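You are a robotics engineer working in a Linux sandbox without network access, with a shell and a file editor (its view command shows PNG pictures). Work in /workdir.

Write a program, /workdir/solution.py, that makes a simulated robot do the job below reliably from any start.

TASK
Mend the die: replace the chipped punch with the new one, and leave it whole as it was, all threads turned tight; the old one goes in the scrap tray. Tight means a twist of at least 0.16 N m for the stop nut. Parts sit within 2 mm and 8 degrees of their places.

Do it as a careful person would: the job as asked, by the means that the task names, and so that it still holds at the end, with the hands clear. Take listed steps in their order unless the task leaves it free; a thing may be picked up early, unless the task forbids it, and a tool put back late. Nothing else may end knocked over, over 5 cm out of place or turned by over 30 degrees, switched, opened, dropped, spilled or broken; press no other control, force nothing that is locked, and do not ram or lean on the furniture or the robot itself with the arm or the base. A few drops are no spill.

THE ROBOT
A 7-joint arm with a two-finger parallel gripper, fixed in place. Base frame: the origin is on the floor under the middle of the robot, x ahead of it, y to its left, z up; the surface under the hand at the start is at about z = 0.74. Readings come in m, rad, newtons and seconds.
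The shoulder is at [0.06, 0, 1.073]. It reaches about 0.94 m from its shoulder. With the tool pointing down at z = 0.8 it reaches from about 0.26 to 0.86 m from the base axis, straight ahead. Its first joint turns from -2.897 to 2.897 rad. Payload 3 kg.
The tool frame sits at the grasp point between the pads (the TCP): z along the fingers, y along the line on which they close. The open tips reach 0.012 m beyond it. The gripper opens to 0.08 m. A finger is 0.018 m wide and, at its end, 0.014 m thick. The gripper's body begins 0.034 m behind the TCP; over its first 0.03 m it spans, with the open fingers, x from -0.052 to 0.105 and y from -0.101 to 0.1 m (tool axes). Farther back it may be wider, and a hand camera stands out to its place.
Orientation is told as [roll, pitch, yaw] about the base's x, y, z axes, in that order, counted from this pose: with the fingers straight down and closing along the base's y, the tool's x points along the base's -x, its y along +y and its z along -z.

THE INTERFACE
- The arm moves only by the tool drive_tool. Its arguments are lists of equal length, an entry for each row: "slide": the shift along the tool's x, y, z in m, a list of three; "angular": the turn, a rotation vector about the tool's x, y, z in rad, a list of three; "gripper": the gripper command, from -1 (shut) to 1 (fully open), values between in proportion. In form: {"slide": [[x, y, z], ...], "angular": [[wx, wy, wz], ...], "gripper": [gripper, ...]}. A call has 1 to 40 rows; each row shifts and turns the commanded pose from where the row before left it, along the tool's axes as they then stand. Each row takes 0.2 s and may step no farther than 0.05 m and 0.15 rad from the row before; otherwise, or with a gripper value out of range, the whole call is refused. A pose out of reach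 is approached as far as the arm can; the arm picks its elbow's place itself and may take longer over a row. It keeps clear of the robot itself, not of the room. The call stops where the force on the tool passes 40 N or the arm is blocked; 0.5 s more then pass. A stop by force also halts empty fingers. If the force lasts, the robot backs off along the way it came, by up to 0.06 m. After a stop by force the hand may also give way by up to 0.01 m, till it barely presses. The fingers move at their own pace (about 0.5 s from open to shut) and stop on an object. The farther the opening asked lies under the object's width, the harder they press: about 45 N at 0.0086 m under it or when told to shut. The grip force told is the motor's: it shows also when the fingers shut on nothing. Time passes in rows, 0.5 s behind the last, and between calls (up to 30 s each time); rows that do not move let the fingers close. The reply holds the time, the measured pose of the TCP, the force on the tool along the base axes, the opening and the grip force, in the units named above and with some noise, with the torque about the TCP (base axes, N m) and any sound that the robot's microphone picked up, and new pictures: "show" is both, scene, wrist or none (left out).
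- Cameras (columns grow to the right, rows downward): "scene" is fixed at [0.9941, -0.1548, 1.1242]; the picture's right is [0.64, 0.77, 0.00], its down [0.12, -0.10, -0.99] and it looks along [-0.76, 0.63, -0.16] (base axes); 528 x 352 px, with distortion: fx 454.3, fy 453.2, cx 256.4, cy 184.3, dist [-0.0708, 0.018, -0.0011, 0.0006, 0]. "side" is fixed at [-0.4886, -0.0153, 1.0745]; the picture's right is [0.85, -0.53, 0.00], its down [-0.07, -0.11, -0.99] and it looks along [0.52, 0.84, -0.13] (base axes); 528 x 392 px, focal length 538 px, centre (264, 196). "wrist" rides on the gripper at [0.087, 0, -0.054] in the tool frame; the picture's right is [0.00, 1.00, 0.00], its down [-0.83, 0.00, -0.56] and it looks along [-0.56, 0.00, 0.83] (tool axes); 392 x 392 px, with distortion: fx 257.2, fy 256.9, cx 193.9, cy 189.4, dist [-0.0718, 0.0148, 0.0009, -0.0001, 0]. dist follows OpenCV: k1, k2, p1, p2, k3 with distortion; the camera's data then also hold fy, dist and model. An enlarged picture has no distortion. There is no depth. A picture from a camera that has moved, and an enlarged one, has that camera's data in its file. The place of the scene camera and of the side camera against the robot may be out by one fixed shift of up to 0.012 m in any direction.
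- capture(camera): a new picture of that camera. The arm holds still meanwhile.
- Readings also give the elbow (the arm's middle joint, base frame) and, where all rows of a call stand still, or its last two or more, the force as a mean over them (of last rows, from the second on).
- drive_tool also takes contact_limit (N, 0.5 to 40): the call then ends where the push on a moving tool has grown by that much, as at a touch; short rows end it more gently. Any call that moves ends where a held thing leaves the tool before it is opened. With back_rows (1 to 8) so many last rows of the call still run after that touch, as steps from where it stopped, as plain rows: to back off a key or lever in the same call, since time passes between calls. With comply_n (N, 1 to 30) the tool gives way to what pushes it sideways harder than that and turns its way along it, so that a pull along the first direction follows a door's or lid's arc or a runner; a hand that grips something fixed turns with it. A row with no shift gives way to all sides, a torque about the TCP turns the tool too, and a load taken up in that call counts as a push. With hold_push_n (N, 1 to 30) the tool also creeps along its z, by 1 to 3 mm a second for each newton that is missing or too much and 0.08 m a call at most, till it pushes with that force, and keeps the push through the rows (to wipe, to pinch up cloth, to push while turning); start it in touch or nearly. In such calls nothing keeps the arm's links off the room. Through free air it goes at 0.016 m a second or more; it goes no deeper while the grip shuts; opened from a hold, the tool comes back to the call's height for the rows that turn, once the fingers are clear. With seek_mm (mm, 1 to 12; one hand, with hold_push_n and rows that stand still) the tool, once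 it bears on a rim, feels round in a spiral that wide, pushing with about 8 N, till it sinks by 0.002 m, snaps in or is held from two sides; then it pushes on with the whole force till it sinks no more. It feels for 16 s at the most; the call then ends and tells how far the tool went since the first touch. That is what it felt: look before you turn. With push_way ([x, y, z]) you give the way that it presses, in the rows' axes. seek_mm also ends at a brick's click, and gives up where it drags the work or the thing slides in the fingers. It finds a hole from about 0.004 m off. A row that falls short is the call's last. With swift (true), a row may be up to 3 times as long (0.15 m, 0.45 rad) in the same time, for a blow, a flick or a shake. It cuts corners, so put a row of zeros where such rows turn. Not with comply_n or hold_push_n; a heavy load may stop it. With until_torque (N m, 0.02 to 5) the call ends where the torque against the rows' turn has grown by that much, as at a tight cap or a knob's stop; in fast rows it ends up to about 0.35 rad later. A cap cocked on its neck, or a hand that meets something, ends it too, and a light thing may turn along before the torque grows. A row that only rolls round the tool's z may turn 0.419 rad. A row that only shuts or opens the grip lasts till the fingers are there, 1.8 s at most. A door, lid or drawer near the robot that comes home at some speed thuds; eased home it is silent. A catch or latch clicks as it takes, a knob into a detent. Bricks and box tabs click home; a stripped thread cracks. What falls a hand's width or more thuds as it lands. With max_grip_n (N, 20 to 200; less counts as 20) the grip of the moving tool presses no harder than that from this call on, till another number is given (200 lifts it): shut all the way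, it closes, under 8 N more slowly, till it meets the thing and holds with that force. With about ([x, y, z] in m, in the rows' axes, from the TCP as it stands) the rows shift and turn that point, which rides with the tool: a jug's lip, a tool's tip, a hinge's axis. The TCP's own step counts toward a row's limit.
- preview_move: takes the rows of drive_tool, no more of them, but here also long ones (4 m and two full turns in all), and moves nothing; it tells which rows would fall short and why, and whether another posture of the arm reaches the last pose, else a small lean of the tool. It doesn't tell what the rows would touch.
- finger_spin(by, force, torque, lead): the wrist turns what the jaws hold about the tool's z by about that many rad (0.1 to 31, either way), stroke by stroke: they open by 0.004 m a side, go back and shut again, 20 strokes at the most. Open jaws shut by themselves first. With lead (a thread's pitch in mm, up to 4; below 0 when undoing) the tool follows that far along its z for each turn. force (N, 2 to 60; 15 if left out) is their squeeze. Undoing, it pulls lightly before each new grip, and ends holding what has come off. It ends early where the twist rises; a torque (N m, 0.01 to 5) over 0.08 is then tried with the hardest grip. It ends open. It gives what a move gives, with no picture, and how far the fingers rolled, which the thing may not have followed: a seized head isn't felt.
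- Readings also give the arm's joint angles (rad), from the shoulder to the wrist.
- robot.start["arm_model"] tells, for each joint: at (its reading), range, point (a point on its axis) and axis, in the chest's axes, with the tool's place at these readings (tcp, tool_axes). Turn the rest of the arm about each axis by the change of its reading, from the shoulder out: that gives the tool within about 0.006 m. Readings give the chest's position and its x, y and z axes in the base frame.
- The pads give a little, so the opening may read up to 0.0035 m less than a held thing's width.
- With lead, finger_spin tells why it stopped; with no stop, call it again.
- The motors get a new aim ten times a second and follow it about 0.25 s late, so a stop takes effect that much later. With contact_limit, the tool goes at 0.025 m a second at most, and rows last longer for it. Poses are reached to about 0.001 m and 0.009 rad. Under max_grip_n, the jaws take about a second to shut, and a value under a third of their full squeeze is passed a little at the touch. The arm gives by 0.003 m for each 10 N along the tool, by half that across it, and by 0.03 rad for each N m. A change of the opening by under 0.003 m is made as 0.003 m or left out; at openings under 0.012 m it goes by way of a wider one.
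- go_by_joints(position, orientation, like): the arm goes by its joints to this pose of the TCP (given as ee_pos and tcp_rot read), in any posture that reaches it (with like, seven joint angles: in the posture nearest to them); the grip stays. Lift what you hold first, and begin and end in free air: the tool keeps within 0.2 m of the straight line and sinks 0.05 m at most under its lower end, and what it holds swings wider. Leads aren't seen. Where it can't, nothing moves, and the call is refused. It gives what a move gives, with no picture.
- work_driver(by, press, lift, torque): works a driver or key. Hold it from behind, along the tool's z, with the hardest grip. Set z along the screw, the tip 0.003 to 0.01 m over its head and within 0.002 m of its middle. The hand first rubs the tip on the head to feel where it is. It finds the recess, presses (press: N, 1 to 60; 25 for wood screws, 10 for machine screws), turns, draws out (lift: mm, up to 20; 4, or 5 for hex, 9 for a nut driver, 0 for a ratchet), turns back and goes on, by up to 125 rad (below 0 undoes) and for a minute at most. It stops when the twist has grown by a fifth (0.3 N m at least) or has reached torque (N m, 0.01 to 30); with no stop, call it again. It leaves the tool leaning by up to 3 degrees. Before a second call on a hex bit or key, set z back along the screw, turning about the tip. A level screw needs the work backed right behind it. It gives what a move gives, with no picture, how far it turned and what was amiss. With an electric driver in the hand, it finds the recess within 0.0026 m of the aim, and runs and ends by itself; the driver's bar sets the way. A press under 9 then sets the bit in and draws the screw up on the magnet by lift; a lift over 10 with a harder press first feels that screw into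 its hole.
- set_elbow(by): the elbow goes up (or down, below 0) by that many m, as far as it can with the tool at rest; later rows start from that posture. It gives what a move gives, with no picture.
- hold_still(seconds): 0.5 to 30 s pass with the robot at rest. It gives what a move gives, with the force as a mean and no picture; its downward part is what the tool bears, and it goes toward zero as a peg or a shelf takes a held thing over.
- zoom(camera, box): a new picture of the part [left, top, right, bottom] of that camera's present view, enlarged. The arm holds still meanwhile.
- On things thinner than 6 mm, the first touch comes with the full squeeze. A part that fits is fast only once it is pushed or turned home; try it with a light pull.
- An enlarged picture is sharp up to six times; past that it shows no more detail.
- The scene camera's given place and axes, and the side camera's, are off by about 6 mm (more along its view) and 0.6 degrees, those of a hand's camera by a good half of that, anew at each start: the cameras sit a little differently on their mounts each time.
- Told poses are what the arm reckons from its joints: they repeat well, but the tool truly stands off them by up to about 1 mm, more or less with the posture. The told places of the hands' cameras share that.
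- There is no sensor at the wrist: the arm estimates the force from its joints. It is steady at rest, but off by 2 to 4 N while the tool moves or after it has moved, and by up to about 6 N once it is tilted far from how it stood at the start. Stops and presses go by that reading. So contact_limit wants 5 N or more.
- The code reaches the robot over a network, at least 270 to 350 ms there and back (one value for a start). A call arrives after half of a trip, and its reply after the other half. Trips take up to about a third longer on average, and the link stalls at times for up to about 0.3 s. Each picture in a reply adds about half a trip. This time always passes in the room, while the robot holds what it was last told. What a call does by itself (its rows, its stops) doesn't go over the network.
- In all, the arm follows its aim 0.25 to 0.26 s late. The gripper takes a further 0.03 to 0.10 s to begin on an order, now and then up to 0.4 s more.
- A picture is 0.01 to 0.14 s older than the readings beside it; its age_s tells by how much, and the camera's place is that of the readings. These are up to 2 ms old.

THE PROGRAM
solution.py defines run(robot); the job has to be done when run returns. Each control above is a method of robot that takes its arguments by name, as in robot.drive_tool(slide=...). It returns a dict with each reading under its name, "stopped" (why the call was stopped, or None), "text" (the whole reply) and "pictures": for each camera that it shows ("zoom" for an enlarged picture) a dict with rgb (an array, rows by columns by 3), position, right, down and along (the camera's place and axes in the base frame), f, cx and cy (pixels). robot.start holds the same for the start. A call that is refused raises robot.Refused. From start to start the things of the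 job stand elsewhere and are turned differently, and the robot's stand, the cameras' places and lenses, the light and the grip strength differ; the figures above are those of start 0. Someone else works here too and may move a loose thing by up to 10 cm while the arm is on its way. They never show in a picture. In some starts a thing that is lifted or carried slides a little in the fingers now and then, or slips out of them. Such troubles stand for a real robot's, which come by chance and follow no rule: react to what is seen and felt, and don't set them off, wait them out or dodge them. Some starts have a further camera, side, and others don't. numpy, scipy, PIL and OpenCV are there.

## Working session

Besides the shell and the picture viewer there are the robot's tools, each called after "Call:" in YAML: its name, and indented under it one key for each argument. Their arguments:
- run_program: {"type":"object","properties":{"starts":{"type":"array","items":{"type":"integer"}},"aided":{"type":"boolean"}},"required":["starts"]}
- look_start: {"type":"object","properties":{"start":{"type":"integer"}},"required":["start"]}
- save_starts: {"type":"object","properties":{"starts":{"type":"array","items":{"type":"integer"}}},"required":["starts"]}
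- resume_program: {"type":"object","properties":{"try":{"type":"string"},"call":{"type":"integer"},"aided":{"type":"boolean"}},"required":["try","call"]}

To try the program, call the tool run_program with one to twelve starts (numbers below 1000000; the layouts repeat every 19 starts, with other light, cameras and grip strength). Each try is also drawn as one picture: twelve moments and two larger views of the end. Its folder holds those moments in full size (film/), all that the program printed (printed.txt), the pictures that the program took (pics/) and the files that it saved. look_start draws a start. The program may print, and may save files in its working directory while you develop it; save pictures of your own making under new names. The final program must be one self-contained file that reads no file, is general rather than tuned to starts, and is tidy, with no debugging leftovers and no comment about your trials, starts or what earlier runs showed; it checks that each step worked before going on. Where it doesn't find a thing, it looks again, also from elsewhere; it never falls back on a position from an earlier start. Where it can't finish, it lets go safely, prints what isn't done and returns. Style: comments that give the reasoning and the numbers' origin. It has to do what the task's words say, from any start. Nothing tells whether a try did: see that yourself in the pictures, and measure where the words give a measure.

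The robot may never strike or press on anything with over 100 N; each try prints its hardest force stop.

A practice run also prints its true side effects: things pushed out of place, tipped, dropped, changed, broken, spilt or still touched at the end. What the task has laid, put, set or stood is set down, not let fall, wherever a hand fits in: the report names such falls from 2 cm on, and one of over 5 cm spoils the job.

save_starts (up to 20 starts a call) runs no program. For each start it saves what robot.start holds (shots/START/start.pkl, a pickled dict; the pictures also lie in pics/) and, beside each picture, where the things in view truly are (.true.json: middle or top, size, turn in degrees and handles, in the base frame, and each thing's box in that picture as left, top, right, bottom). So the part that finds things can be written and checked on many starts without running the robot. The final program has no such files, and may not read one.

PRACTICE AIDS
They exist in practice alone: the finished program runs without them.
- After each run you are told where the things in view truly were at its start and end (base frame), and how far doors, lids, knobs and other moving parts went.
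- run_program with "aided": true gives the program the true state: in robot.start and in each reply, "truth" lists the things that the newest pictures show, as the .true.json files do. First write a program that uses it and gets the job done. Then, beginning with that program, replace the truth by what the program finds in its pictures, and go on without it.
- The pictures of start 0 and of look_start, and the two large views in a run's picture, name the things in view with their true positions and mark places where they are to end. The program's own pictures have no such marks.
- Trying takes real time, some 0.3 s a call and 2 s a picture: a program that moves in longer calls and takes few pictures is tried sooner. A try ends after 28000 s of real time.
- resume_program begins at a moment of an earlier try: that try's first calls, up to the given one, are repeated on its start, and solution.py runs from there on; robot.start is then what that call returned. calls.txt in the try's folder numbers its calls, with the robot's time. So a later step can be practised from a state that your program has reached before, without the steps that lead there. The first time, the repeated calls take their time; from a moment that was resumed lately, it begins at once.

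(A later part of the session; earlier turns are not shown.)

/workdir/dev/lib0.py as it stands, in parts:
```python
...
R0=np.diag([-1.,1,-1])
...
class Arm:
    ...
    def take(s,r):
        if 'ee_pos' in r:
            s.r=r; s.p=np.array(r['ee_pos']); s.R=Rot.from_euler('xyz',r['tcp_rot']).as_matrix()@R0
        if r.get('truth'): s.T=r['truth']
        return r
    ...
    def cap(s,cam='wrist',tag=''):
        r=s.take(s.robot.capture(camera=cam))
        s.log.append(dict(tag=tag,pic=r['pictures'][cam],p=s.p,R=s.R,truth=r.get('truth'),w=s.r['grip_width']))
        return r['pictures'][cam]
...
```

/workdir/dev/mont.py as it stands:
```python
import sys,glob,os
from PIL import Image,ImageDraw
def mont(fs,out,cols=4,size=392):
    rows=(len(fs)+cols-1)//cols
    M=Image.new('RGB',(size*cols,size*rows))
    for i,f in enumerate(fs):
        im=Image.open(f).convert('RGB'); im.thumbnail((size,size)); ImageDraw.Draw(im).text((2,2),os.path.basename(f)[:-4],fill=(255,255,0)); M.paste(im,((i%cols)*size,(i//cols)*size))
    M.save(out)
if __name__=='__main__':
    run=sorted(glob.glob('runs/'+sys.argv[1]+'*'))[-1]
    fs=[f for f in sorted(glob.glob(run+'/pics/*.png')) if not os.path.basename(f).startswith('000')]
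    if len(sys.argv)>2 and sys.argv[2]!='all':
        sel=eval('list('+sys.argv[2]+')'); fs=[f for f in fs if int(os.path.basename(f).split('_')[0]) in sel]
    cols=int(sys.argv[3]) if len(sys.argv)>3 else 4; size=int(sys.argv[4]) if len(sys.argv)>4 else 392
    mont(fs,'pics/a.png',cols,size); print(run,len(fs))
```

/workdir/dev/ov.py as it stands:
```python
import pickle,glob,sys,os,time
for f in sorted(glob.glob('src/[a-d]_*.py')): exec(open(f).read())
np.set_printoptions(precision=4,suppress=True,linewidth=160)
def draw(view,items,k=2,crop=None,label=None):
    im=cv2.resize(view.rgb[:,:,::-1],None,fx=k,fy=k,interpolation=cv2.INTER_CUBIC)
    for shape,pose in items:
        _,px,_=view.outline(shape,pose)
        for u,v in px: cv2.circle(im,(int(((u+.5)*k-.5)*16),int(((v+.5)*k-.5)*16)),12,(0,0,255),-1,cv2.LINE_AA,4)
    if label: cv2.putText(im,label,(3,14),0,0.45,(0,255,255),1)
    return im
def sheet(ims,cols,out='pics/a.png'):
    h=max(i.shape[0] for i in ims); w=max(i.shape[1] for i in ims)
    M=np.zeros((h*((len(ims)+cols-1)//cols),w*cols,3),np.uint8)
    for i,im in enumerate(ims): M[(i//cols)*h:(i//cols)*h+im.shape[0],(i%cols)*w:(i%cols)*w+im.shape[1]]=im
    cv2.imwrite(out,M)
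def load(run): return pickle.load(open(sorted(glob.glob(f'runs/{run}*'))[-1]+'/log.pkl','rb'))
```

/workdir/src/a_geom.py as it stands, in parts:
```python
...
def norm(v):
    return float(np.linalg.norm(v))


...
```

View /workdir/pics/a.png

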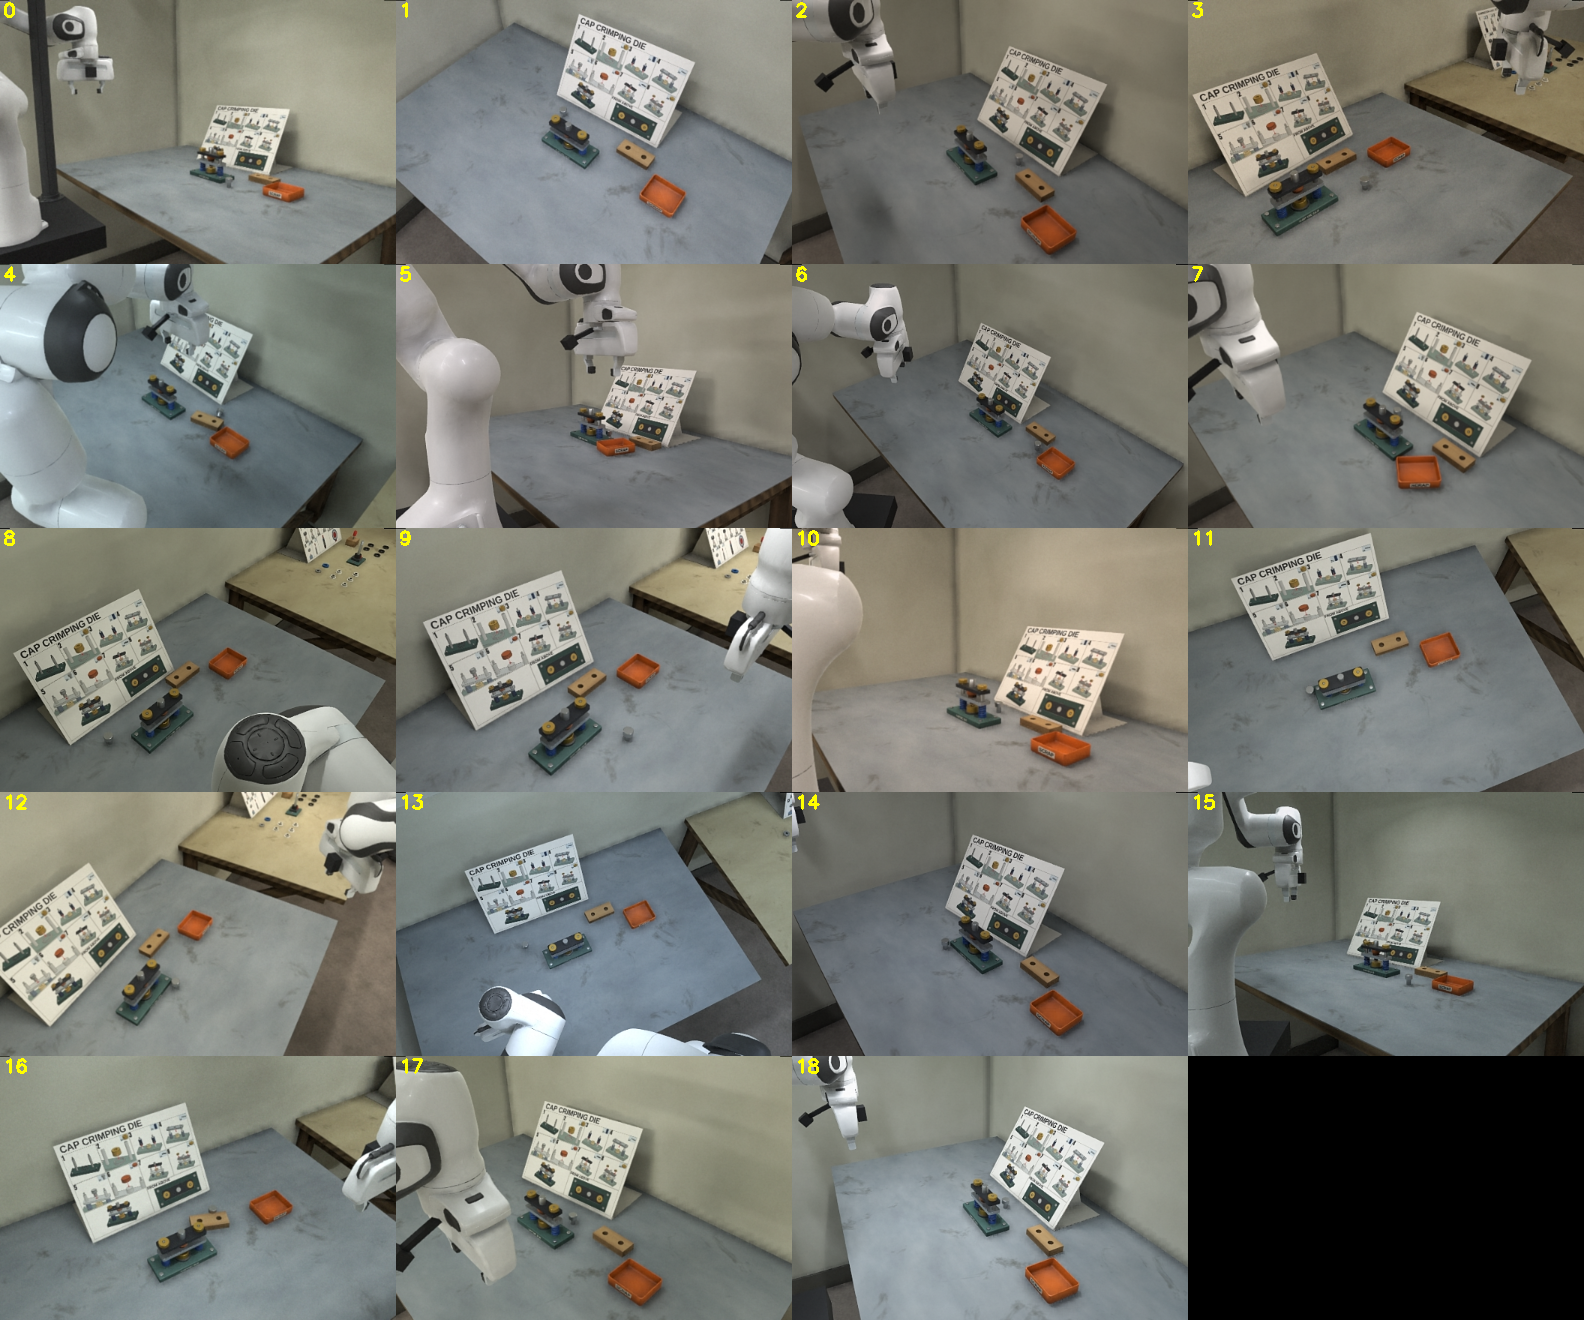

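```bash
cd /workdir && python - <<'E'
import pickle
st=pickle.load(open('shots/0/start.pkl','rb'))
print(st.keys()); 
import pprint; pprint.pprint(st['arm_model'],width=170)
print(st['text'][:1500])
E
cat runs/012_start0/printed.txt | cut -c1-330 | head -30; cat runs/013_start0/printed.txt | cut -c1-330| head -30
```

```text
dict_keys(['stopped', 'text', 'clock', 'ee_pos', 'tcp_rot', 'ft_force', 'torque', 'grip_width', 'finger_force', 'joint angles', 'elbow', 'chest position', 'chest axes', 'pictures', 'arm_model'])
{'at': [1.10881, -0.70651, 0.95661, 2.35934, 0.58294, 1.29189, 1.75109],
 'axis': [[0.0, 0.0, 1.0],
          [-0.8952, 0.4457, 0.0],
          [-0.2893, -0.5812, 0.7606],
          [-0.7929, -0.2997, -0.5306],
          [-0.1728, 0.9455, -0.2759],
          [-0.9836, -0.1802, -0.0018],
          [0.0018, -0.0004, -1.0]],
 'point': [[0.06, 0.0, 0.0],
           [0.06, 0.0, 0.0],
           [-0.0314, -0.1836, 0.2404],
           [-0.0757, -0.1212, 0.2712],
           [-0.1902, 0.2523, 0.2314],
           [-0.1902, 0.2523, 0.2314],
           [-0.2059, 0.3389, 0.1243]],
 'range': [[-2.86234, 2.86234], [-1.72788, 1.72788], [-2.86234, 2.86234], [0.10472, 3.03687], [-2.86234, 2.86234], [-0.57596, 3.12414], [-3.64774, 2.07694]],
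 'slides': [False, False, False, False, False, False, False],
 'tcp': [-0.2057, 0.3388, 0.0243],
 'tool_axes': [[-1.0, -0.0009, -0.0018], [-0.0009, 1.0, -0.0004], [0.0018, -0.0004, -1.0]]}
clock: 0.0
ee_pos: [-0.2056, 0.3388, 1.0971]
tcp_rot: [0.0, -0.002, 0.0]
ft_force: [0.0, 0.0, 0.0]
torque: [0.0, 0.0, 0.0]
grip_width: 0.08
finger_force: 0.0
joint angles: [1.108, -0.707, 0.956, 2.36, 0.583, 1.292, 1.751]
elbow: [-0.0761, -0.1208, 1.344]
chest position: [-0.0001, 0.0002, 1.0729]
chest axes: [[1.0, -0.0004, 0.0], [0.0004, 1.0, 0.0], [0.0, 0.0, 1.0]]
{'stopped': None, 'text': "would fall short: row 1 (row 1: the arm would meet the robot's body; short by 0.101 m and 0.436 rad; another posture of the arm reaches the last pose)", 'would fall short': "row 1 (row 1: the arm would meet the robot's body; short by 0.101 m and 0.436 rad; another posture of the arm reaches the last po
refused it found no way there; nothing moved
go [-0.1277, 0.5671, 1.0065] [0.004, 0.0, 0.852] [-0.08, -1.365, 1.393, 1.866, 1.323, 1.676, 0.312] [-0.2391, 0.105, 1.152] None ["row 8 (row 8: the arm would meet the robot's body; short by 0.035 m and 0.122 rad)"]
go [-0.1281, 0.5668, 1.0066] [0.004, -0.002, 0.852] [-0.077, -1.365, 1.393, 1.868, 1.323, 1.674, 0.312] [-0.2391, 0.105, 1.152] None ["row 1 (row 1: the arm would meet the robot's body; short by 0.01 m and 0.122 rad)"]
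go [-0.1261, 0.5729, 1.0037] [0.0, 0.002, 0.977] [-0.129, -1.492, 1.326, 1.84, 1.428, 1.787, 0.171] [-0.241, 0.1201, 1.118] None ["row 2 (row 2: the arm would meet the robot's body; short by 0.007 m and 0.122 rad)"]
go [-0.1261, 0.5729, 1.0037] [0.0, 0.002, 0.976] [-0.129, -1.492, 1.326, 1.84, 1.426, 1.787, 0.171] [-0.241, 0.1201, 1.118] None ["row 1 (row 1: the arm would meet the robot's body; short by 0.018 m and 0.122 rad)"]
go [-0.1246, 0.575, 0.9941] [0.0, 0.002, 1.014] [-0.138, -1.532, 1.321, 1.845, 1.464, 1.801, 0.127] [-0.241, 0.123, 1.1059] None ["row 1 (row 1: the arm would meet the robot's body; short by 0.021 m and 0.087 rad)"]
go [-0.1247, 0.575, 0.9942] [0.0, 0.002, 1.014] [-0.138, -1.531, 1.321, 1.845, 1.464, 1.801, 0.127] [-0.241, 0.123, 1.1059] None ["row 1 (row 1: the arm would meet the robot's body; short by 0.038 m and 0.052 rad)"]
round 0.35 1.1 would fall short: row 1, 2, 3, 4, 5, 6, 7, 8, 9, 10, 11, 12, 13, 14, 15, 16, 17 (row 1: the arm would meet the robot's body; short by 0.059 m and 1.1 rad; another posture of the arm reaches the last pose)
round 0.35 1.25 would fall short: row 1, 2, 3, 4, 5, 6, 7, 8, 9, 10, 11, 12, 13, 14, 15, 16, 17 (row 1: the arm would meet the robot's body; short by 0.12 m and 1.047 rad; another posture of the arm reaches the last pose)
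round 0.45 1.1 would fall short: row 10, 11, 12, 13, 14, 15, 16, 17 (row 10: joint 1, 2 at its end (1 is at the shoulder); short by 0.083 m and 0.192 rad; another posture of the arm reaches the last pose)
round 0.45 1.25 would fall short: row 1, 2, 3, 4, 5, 6, 7, 8, 9, 10, 11, 12, 13, 14, 15, 16, 17 (row 1: the arm would meet the robot's body; short by 0.029 m and 0.297 rad; another posture of the arm reaches the last pose)
over 1.3 would fall short: row 1, 2, 3 (row 1: the arm would meet the robot's body; short by 0.08 m and 0.384 rad; another posture of the arm reaches the last pose)
over 1.45 would fall short: row 1, 2, 3 (row 1: the arm would meet the robot's body; short by 0.23 m and 0.663 rad; another posture of the arm reaches the last pose)
go [-0.2555, 0.2622, 1.1184] [0.004, 0.0, 0.81] [0.92, -1.297, 0.997, 2.314, 0.972, 1.772, 0.794] [-0.1721, -0.191, 1.202] None ["row 7 (row 7: the arm would meet the robot's body; short by 0.006 m and 0.052 rad)"]
go [-0.2555, 0.2623, 1.1179] [0.003, 0.0, 0.808] [0.92, -1.297, 0.997, 2.314, 0.974, 1.772, 0.796] [-0.172, -0.19, 1.202] None ["row 1 (row 1: the arm would meet the robot's body; short by 0.022 m and 0.122 rad)"]
go [-0.2555, 0.2623, 1.1179] [0.003, 0.0, 0.808] [0.92, -1.297, 0.997, 2.314, 0.974, 1.772, 0.796] [-0.172, -0.19, 1.202] None ["row 1 (row 1: the arm would meet the robot's body; short by 0.027 m and 0.122 rad)"]
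go [-0.2555, 0.2623, 1.1179] [0.003, 0.0, 0.808] [0.92, -1.297, 0.997, 2.314, 0.974, 1.772, 0.796] [-0.172, -0.19, 1.202] None ["row 1 (row 1: the arm would meet the robot's body; short by 0.029 m and 0.122 rad)"]
refused it found no way there; nothing moved
refused it found no way there; nothing moved
refused it found no way there; nothing moved
```

```bash
cd /workdir && python - <<'E'
import cv2,numpy as np,glob
fs=['shots/0/pics/000_scene.png','shots/0/pics/000_side.png','shots/0/pics/000_wrist.png','shots/15/pics/000_scene.png','shots/15/pics/000_side.png']+sorted(glob.glob('runs/013_start0/film/*.png'))[-1:]
exec(open('dev/ov.py').read())
sheet([cv2.resize(cv2.imread(f),(528,392)) for f in fs],3)
E
```

```text
(no output)
```

View /workdir/pics/a.png

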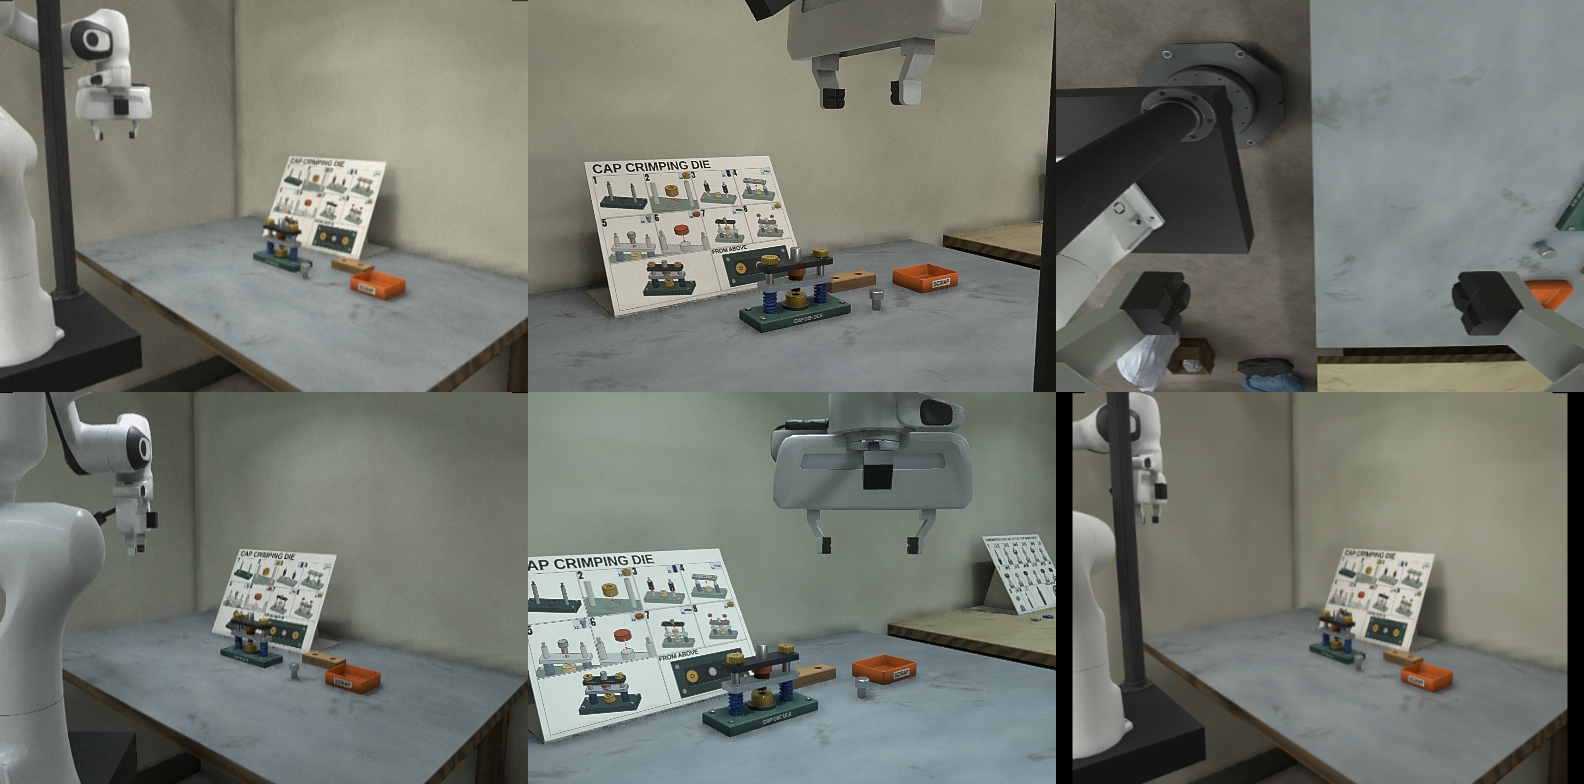

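```bash
cd /workdir && cat > dev/e8.py <<'E'
def run(robot):
    a=Arm(robot); M=robot.start['arm_model']; C=np.array(robot.start['chest position']); A=np.array(robot.start['chest axes']).T
    def fk(q):
        p=np.array(M['tcp']); R=np.array(M['tool_axes']).T
        for i in range(6,-1,-1):
            ax=np.array(M['axis'][i]); T=Rot.from_rotvec(ax/np.linalg.norm(ax)*(q[i]-M['at'][i])).as_matrix(); o=np.array(M['point'][i])
            p=T@(p-o)+o; R=T@R
        return A@p+C, A@R
    def show(t): print(t,a.r['clock'],a.r['ee_pos'],a.r['tcp_rot'],a.r['joint angles'],a.r['elbow'],a.r['stopped'],[v for k,v in a.r.items() if 'reach' in k])
    def joints(q):
        p,R=fk(q)
        try:
            a.take(robot.go_by_joints(position=p.tolist(),orientation=Rot.from_matrix(R@R0).as_euler('xyz').tolist(),like=list(map(float,q)))); show('ok'); a.cap('scene'); return True
        except robot.Refused as e: print('refused',np.round(q,2),np.round(p,3),e)
    q=np.array(a.r['joint angles']); print(fk(q))
    tuck=lambda az:[az,-0.75,0,1.3,0,np.pi-0.55,0]
    joints(tuck(2.2)) or joints(tuck(2.8)) or (joints(q+[0.7,0,0,0,0,0,0]) and (joints(tuck(2.8)) or (joints([2.8,-0.6,0,2.2,0,np.pi-1.6,0]) and joints(tuck(2.8)))))
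    joints(tuck(1.4))
    joints([1.4,-0.2,0,2.1,0,np.pi-1.9,0])
E
cat dev/lib0.py dev/e8.py > solution.py
```

```text
(no output)
```

Call:
run_program:
  starts: [0]
  aided: true

```text
start 0: the program ran to its end; ended at 11 s after 6 calls; force stops 0; side effects: none; picture: runs/014_start0/film.png
truly, at the start (base frame, m): die ring middle [-0.01, 0.76, 0.769], turned 0.0 degrees; die spring middle [-0.062, 0.76, 0.778], turned 0.0 degrees; die spring middle [0.042, 0.759, 0.778], turned 0.0 degrees; punch plate middle [-0.01, 0.76, 0.803], turned 0.0 degrees; punch middle [0.135, 0.714, 0.758], turned -125.0 degrees; backing pad middle [-0.01, 0.76, 0.824], turned 0.0 degrees; shank plate middle [-0.01, 0.76, 0.847], turned 0.0 degrees; stop nut middle [-0.062, 0.76, 0.847], turned 0.0 degrees; stop nut middle [0.042, 0.759, 0.847], turned 0.0 degrees; chipped punch middle [-0.01, 0.76, 0.804], turned 0.0 degrees; die scrap top [0.325, 0.779, 0.744], turned 0.0 degrees
truly, at the end (base frame, m): die ring middle [-0.01, 0.76, 0.769], turned 0.0 degrees; die spring middle [-0.062, 0.76, 0.778], turned 0.0 degrees; die spring middle [0.042, 0.759, 0.778], turned 0.0 degrees; punch plate middle [-0.01, 0.76, 0.803], turned 0.0 degrees; punch middle [0.135, 0.714, 0.758], turned -125.0 degrees; backing pad middle [-0.01, 0.76, 0.824], turned 0.0 degrees; shank plate middle [-0.01, 0.76, 0.847], turned 0.0 degrees; stop nut middle [-0.062, 0.76, 0.847], turned 0.0 degrees; stop nut middle [0.042, 0.759, 0.847], turned 0.0 degrees; chipped punch middle [-0.01, 0.76, 0.804], turned 0.0 degrees; die scrap top [0.325, 0.779, 0.744], turned 0.0 degrees
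(array([-0.20502576,  0.33929703,  1.09716848]), array([[-9.99999889e-01,  1.05084375e-03,  1.82350190e-03],
       [ 1.05078485e-03,  9.99999922e-01, -4.30470925e-04],
       [-1.82431384e-03, -4.26934631e-04, -9.99999945e-01]]))
ok 3.8 [0.0222, 0.0516, 1.5239] [0.002, 0.002, 2.199] [2.229, -0.749, -0.003, 1.3, -0.002, 2.592, 0.026] [0.1549, -0.122, 1.361] None []
ok 6.8 [0.0706, 0.0632, 1.5237] [0.003, -0.002, 1.405] [1.353, -0.75, 0.003, 1.302, 0.012, 2.588, -0.038] [0.0261, -0.152, 1.36] None []
ok 10.2 [0.1442, 0.4892, 1.1457] [0.003, 0.002, 1.398] [1.335, -0.199, 0.059, 2.1, 0.016, 1.243, -0.009] [0.06, 0.0191, 1.3991] None []
```

View /workdir/runs/014_start0/film.png

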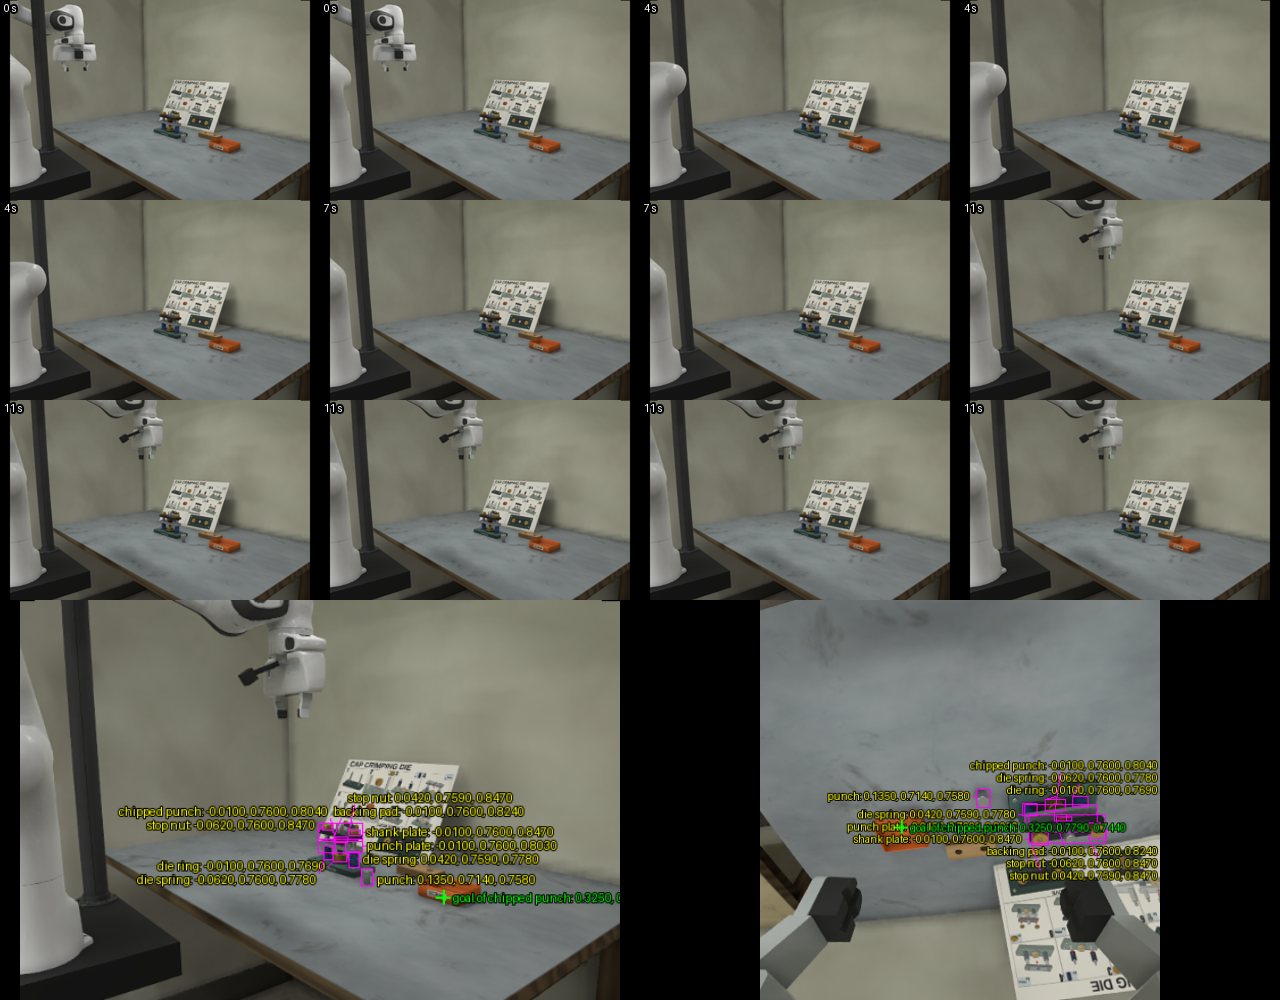

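```bash
cd /workdir && grep -E "^(conv|still|step|above|put|  dz|got)" runs/008_start1/printed.txt | cut -c1-200 | head -70
```

```text
conv [-0.4 -0.2  0.1] [0.002, 0.002, -0.002] [1.1, -1.2, 1.2]
conv [-0.4 -0.4  0.1] [0.002, 0.002, -0.002] [0.6, -1.6, 1.1]
conv [ 0.2  0.8 -1. ] [-0.005, -0.003, 0.009] [0.6, -1.9, 0.6]
conv [ 0.6 -0.1  0.1] [0.005, 0.003, -0.005] [1.8, -1.2, 0.6]
still [ 0.6 -0.1  0.1] [1.8, -1.3, 0.6]
still [ 0.6 -0.1  0.1] [1.8, -1.2, 0.5]
still [ 0.6 -0.2  0.1] [1.7, -1.3, 0.6]
step [-0.2 -0.7  0.1] [1.9, -0.5, 0.4]
step [-0.2 -0.7  0.1] [2.0, -0.6, 0.4]
step [-0.2 -0.7  0.1] [2.0, -0.6, 0.4]
step [-0.2 -0.7  0.1] [2.0, -0.6, 0.4]
step [-0.2 -0.7  0.1] [2.0, -0.6, 0.3]
step [-0.2 -0.7  0.1] [2.0, -0.6, 0.4]
conv [ 0.2 -0.2  0.2] [0.0, -0.001, -0.003] [0.5, -1.4, 0.6]
conv [0.4 0.2 0.5] [0.0, -0.002, 0.005] [0.0, -2.4, 1.6]
conv [ 0.4  0.3 -0.2] [0.0, -0.001, -0.004] [-0.4, -2.3, 2.0]
conv [-0.3 -0.1 -0.1] [0.0, -0.001, -0.004] [0.0, -1.4, 1.8]
still [-0.3 -0.1 -0.2] [0.0, -1.3, 1.7]
still [-0.3 -0.1 -0.1] [0.0, -1.3, 1.8]
still [-0.3 -0.1 -0.1] [0.0, -1.4, 1.8]
step [-0.3 -0.1 -0.1] [0.0, -1.3, 1.8]
step [-0.3 -0.1 -0.1] [0.0, -1.3, 1.8]
step [-1.5 -0.2 -0.1] [0.9, -1.7, 1.3]
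step [-1.6 -0.2 -0.1] [0.8, -1.6, 1.4]
step [-0.9  0.5 -0.3] [1.0, -1.4, 1.1]
step [-0.9  0.4 -0.2] [0.9, -1.5, 1.1]
above t 271.7 p [0.5591, 0.2801, 0.765] rot [-0.004, 0.007, 0.003] F [3.2, -2.2, 0.3] M [0.05, 0.32, -0.09] w 0.0268 26.9 stop None {}
put nut t 273.9 p [0.5599, 0.2811, 0.7559] rot [-0.005, -0.003, -0.005] F [2.1, -1.2, 3.4] M [0.14, 0.3, -0.12] w 0.0268 26.7 stop stopped in row 4: the force on the tool changed by as much as was ask
  dz 0.0024000000000000687
above t 511.0 p [0.5593, 0.1409, 0.7659] rot [-0.004, -0.002, 0.0] F [3.2, -0.5, 0.4] M [0.03, 0.26, -0.2] w 0.0268 26.9 stop None {}
put nut t 513.3 p [0.559, 0.1404, 0.7566] rot [-0.004, 0.0, 0.0] F [1.8, -2.6, 1.0] M [0.0, 0.22, -0.29] w 0.0268 27.1 stop stopped in row 4: the force on the tool changed by as much as was asked; the
  dz 0.0031000000000001027
got plate t 529.4 p [0.6594, 0.2103, 0.8543] rot [-0.004, 0.0, -0.002] F [2.1, -2.5, 0.4] M [-0.05, 0.09, -0.13] w 0.02 27.4 stop None {}
above t 540.1 p [0.4898, 0.2102, 0.7768] rot [0.004, 0.005, -0.003] F [3.1, -2.6, -4.3] M [0.2, 0.48, -0.19] w 0.02 27.6 stop None {}
put plate t 542.5 p [0.4888, 0.2096, 0.765] rot [0.0, -0.005, -0.005] F [0.7, -1.8, -3.4] M [0.14, 0.05, -0.17] w 0.02 27.7 stop stopped in row 5: the force on the tool changed by as much as was asked
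  dz 0.0
got pad t 557.5 p [0.6598, 0.2099, 0.8268] rot [-0.002, 0.003, 0.004] F [1.6, -2.4, 1.3] M [0.17, 0.32, 0.0] w 0.0335 26.7 stop None {}
above t 568.6 p [0.5587, 0.2096, 0.765] rot [0.0, 0.0, -0.005] F [2.7, 0.4, -0.4] M [-0.13, 0.19, -0.05] w 0.0335 26.8 stop None {}
put pad t 570.9 p [0.5593, 0.2097, 0.7519] rot [0.0, 0.0, 0.003] F [2.1, -1.2, 1.8] M [0.18, 0.12, -0.1] w 0.0335 26.5 stop stopped in row 5: the force on the tool passed its limit at 40 N (the readin
  dz -0.0010999999999999899
got chipped t 587.1 p [0.6598, 0.2102, 0.8224] rot [0.0, 0.0, 0.0] F [1.5, -1.3, 0.4] M [-0.12, 0.27, -0.04] w 0.0252 26.9 stop None {'stops so far': '1, the hardest at 40 N'}
above t 599.6 p [0.6792, -0.1247, 0.7931] rot [-0.003, 0.007, 0.002] F [4.1, -0.6, -0.3] M [0.04, 0.46, -0.11] w 0.0252 27.0 stop None {'stops so far': '1, the hardest at 40 N'}
put chipped t 602.1 p [0.6789, -0.1251, 0.7806] rot [0.002, 0.0, 0.001] F [1.1, -0.8, 0.6] M [-0.05, 0.2, -0.12] w 0.0252 26.8 stop stopped in row 5: the force on the tool changed by as much as was as
  dz -0.00040000000000006697
got punch t 624.1 p [0.7521, 0.3161, 0.7777] rot [-0.002, -0.002, 0.002] F [1.5, 0.0, -0.2] M [0.0, 0.16, -0.09] w 0.025 27.4 stop None {'stops so far': '1, the hardest at 40 N'}
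above t 635.4 p [0.6589, 0.2101, 0.8499] rot [-0.003, 0.002, 0.002] F [2.0, -1.5, 0.6] M [0.1, 0.13, -0.14] w 0.025 26.6 stop None {'stops so far': '1, the hardest at 40 N'}
put punch t 638.5 p [0.6596, 0.2102, 0.8236] rot [-0.003, 0.0, 0.002] F [2.4, -2.0, 1.7] M [0.06, 0.17, -0.02] w 0.025 27.4 stop stopped in row 9: the force on the tool changed by as much as was asked
  dz 0.0006000000000000449
got pad t 653.7 p [0.5591, 0.21, 0.7527] rot [0.007, 0.002, 0.0] F [1.7, -2.6, 1.5] M [0.27, 0.19, -0.07] w 0.0333 27.0 stop None {'stops so far': '1, the hardest at 40 N'}
above t 665.2 p [0.6589, 0.2106, 0.8434] rot [-0.002, 0.0, 0.0] F [0.9, -3.4, 1.1] M [0.06, 0.07, -0.28] w 0.0333 27.6 stop None {'stops so far': '1, the hardest at 40 N'}
put pad t 667.6 p [0.6596, 0.2101, 0.8306] rot [0.002, 0.0, 0.0] F [2.0, -1.7, 5.4] M [0.13, 0.44, -0.13] w 0.0333 27.0 stop None {'stops so far': '1, the hardest at 40 N'}
  dz -0.00039999999999995595
got plate t 684.6 p [0.4898, 0.2095, 0.7652] rot [-0.002, 0.007, 0.0] F [0.5, -1.6, 1.3] M [-0.09, 0.14, -0.17] w 0.02 27.8 stop None {'stops so far': '1, the hardest at 40 N'}
above t 696.1 p [0.6595, 0.2107, 0.8847] rot [0.003, 0.0, 0.002] F [2.3, -0.9, -4.1] M [0.1, 0.29, -0.08] w 0.02 27.6 stop None {'stops so far': '1, the hardest at 40 N'}
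put plate t 699.5 p [0.6599, 0.2093, 0.8551] rot [0.002, -0.001, -0.003] F [2.0, -0.8, -1.3] M [-0.08, 0.19, 0.05] w 0.02 27.6 stop stopped in row 10: the force on the tool changed by as much as was a
  dz 9.999999999998899e-05
got nut t 715.9 p [0.5596, 0.281, 0.7534] rot [0.004, 0.004, 0.002] F [2.1, -1.2, -0.6] M [0.06, 0.17, -0.19] w 0.0268 26.2 stop None {'stops so far': '1, the hardest at 40 N'}
above t 726.0 p [0.6595, 0.2618, 0.8756] rot [0.003, 0.005, 0.002] F [2.6, -0.1, 0.4] M [0.06, 0.36, -0.1] w 0.0268 26.5 stop None {'stops so far': '1, the hardest at 40 N'}
put nut t 728.4 p [0.6591, 0.2617, 0.8617] rot [-0.004, 0.0, 0.002] F [3.2, -1.8, 1.6] M [0.06, 0.25, -0.13] w 0.0268 26.4 stop stopped in row 5: the force on the tool changed by as much as was asked;
  dz -0.0018000000000000238
got nut t 914.8 p [0.5599, 0.1398, 0.7543] rot [0.003, 0.004, -0.007] F [1.4, -2.2, 2.3] M [0.17, 0.16, -0.23] w 0.0268 27.9 stop None {'stops so far': '1, the hardest at 40 N'}
above t 926.1 p [0.6593, 0.1587, 0.8757] rot [0.002, -0.005, -0.007] F [4.2, -1.5, -0.5] M [0.17, 0.34, -0.18] w 0.0268 28.2 stop None {'stops so far': '1, the hardest at 40 N'}
put nut t 928.5 p [0.6602, 0.1578, 0.8627] rot [0.007, 0.0, 0.004] F [3.8, -2.0, 2.3] M [0.21, 0.3, -0.2] w 0.0268 27.5 stop stopped in row 5: the force on the tool changed by as much as was asked; th
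  dz -0.0008000000000000229
```

```bash
cd /workdir && python - <<'E'
exec(open('dev/ov.py').read())
ims=[]
for st in (4,5,7,11):
    for e in load(f'011_start{st}'):
        if e['tag'] in('survey','punch'):
            ims.append(cv2.resize(e['pic']['rgb'][:,:,::-1],(300,300),interpolation=cv2.INTER_AREA))
    while len(ims)%6: ims.append(np.zeros((300,300,3),np.uint8))
sheet(ims,6)
E
```

```text
(no output)
```

View /workdir/pics/a.png

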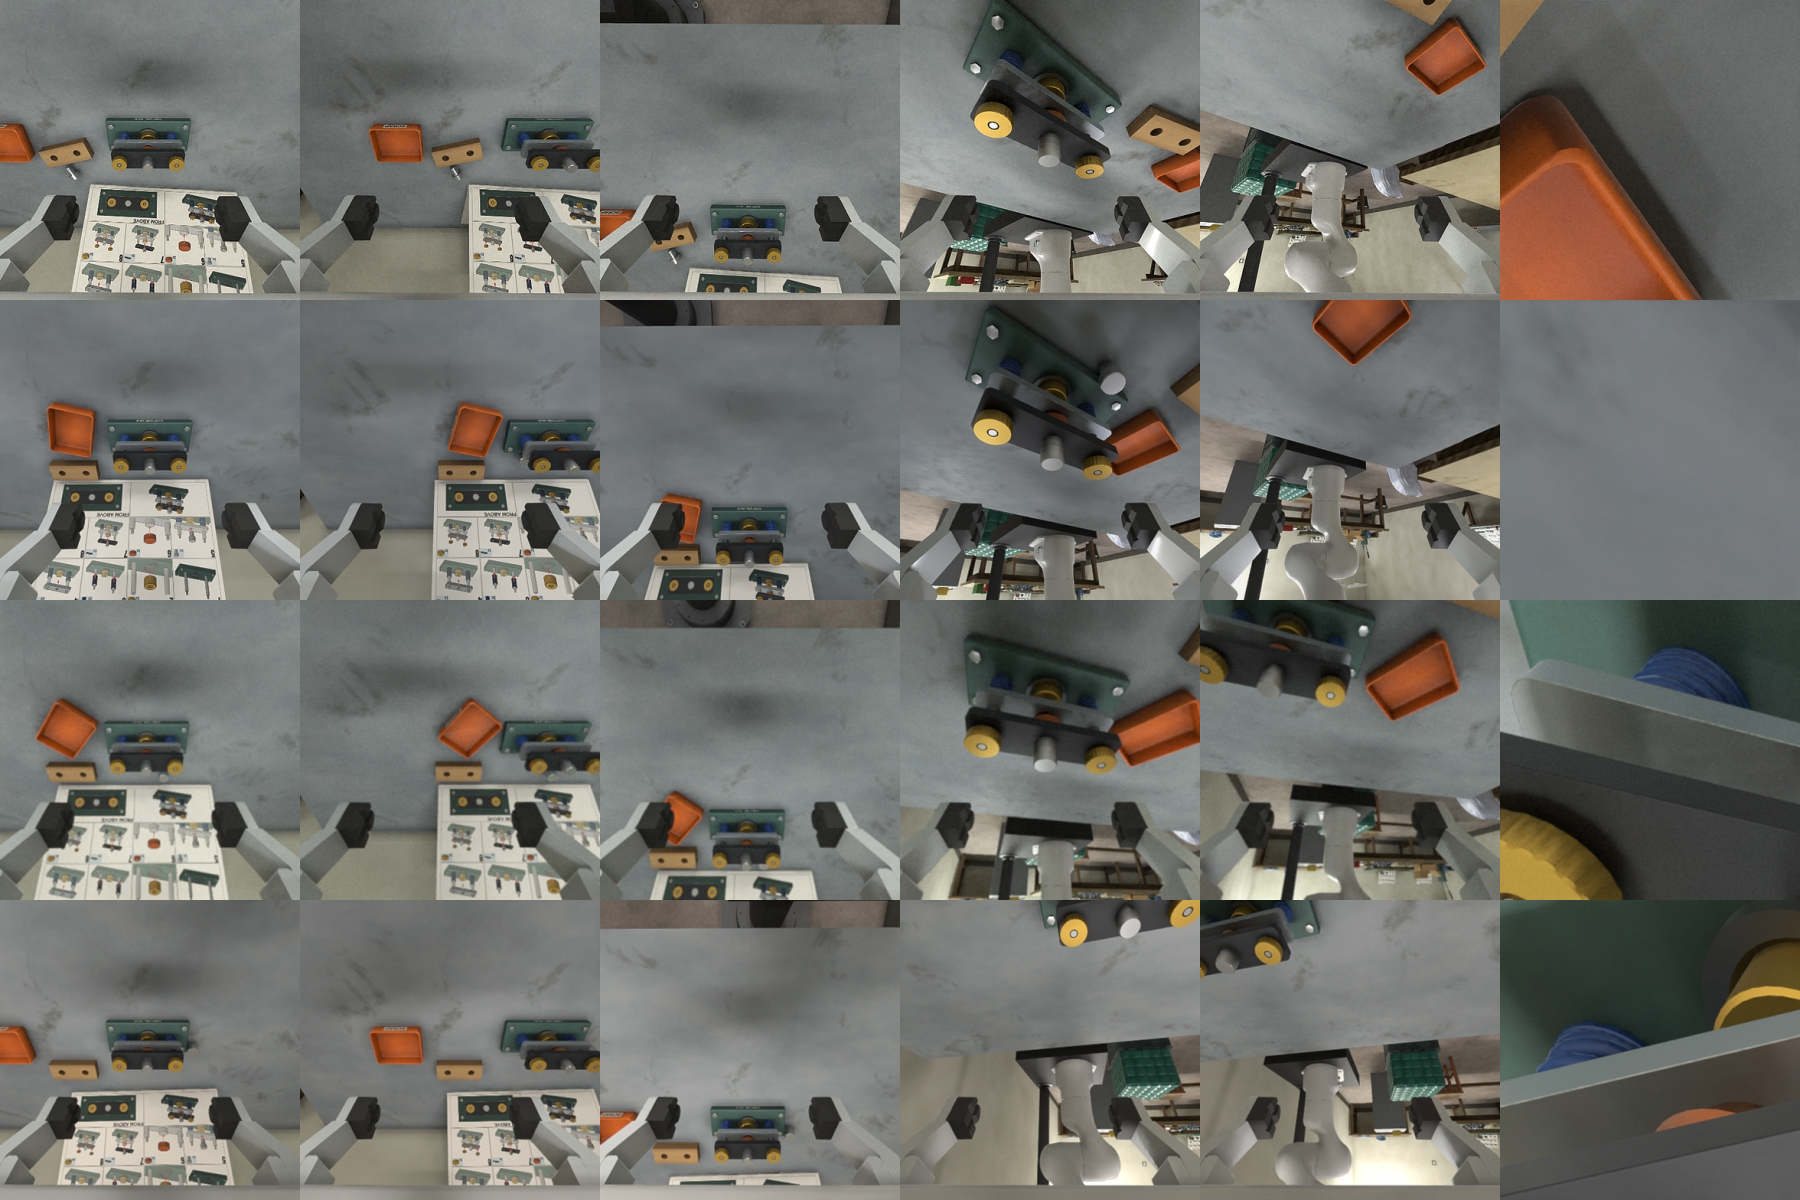

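```bash
cd /workdir && cat dev/e2.py dev/e3.py; ls runs/004_start1/pics runs/005_start1/pics runs/006_start1/pics | grep png | tr '\n' ' '; python dev/mont.py 005 all 4 392
```

```text
def run(robot):
    a=Arm(robot)
    sp=a.true('shank plate')[0]; c=np.array(sp['centre']); yaw=np.radians(sp['yaw'])+np.pi/2
    n=np.array(a.true('stop nut')[0]['centre'])
    a.go([n[0],n[1],0.93],down(yaw),w=0.045); a.say('hi')
    a.go([n[0],n[1],0.8545],down(yaw),step=0.02); a.say('at'); a.zoom(a.p,0.04)
    a.grip(0.0,max_grip_n=20); a.say('grip');a.zoom(a.p,0.04)
    for i in range(5):
        r=a.take(robot.finger_spin(by=-12.56,force=15,torque=1.0,lead=-1.25)); a.say('spin'); print(r['text'][-300:] if i==0 else '')
        a.zoom(a.p,0.04); print(a.true('stop nut')[0])
        if a.r['grip_width']<0.031: break
    a.save()
def run(robot):
    a=Arm(robot)
    s=robot.start['pictures']['side']; P=np.array([0.6,-0.05,1.1]); d=P-s['position']; h=np.arctan2(d[1],d[0])
    for yaw in (h-np.pi/2,h):
        a.go(P,down(yaw),w=0.04); a.say('x')
        a.zoom(a.p+[0,0,0.06],0.13,'side'); a.zoom(a.p+[0,0,0.015],0.05,'side')
    a.save()
000_scene.png 000_side.png 000_wrist.png 002_wrist.png 005_wrist.png 006_zoom.png 007_zoom.png 008_zoom.png 009_zoom.png 010_zoom.png 012_zoom.png 015_wrist.png 016_zoom.png 017_zoom.png 000_scene.png 000_side.png 000_wrist.png 004_zoom.png 006_zoom.png 009_zoom.png 012_zoom.png 015_zoom.png 018_zoom.png 000_scene.png 000_side.png 000_wrist.png 002_zoom.png 003_zoom.png 006_zoom.png 007_zoom.png runs/005_start1 6
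```

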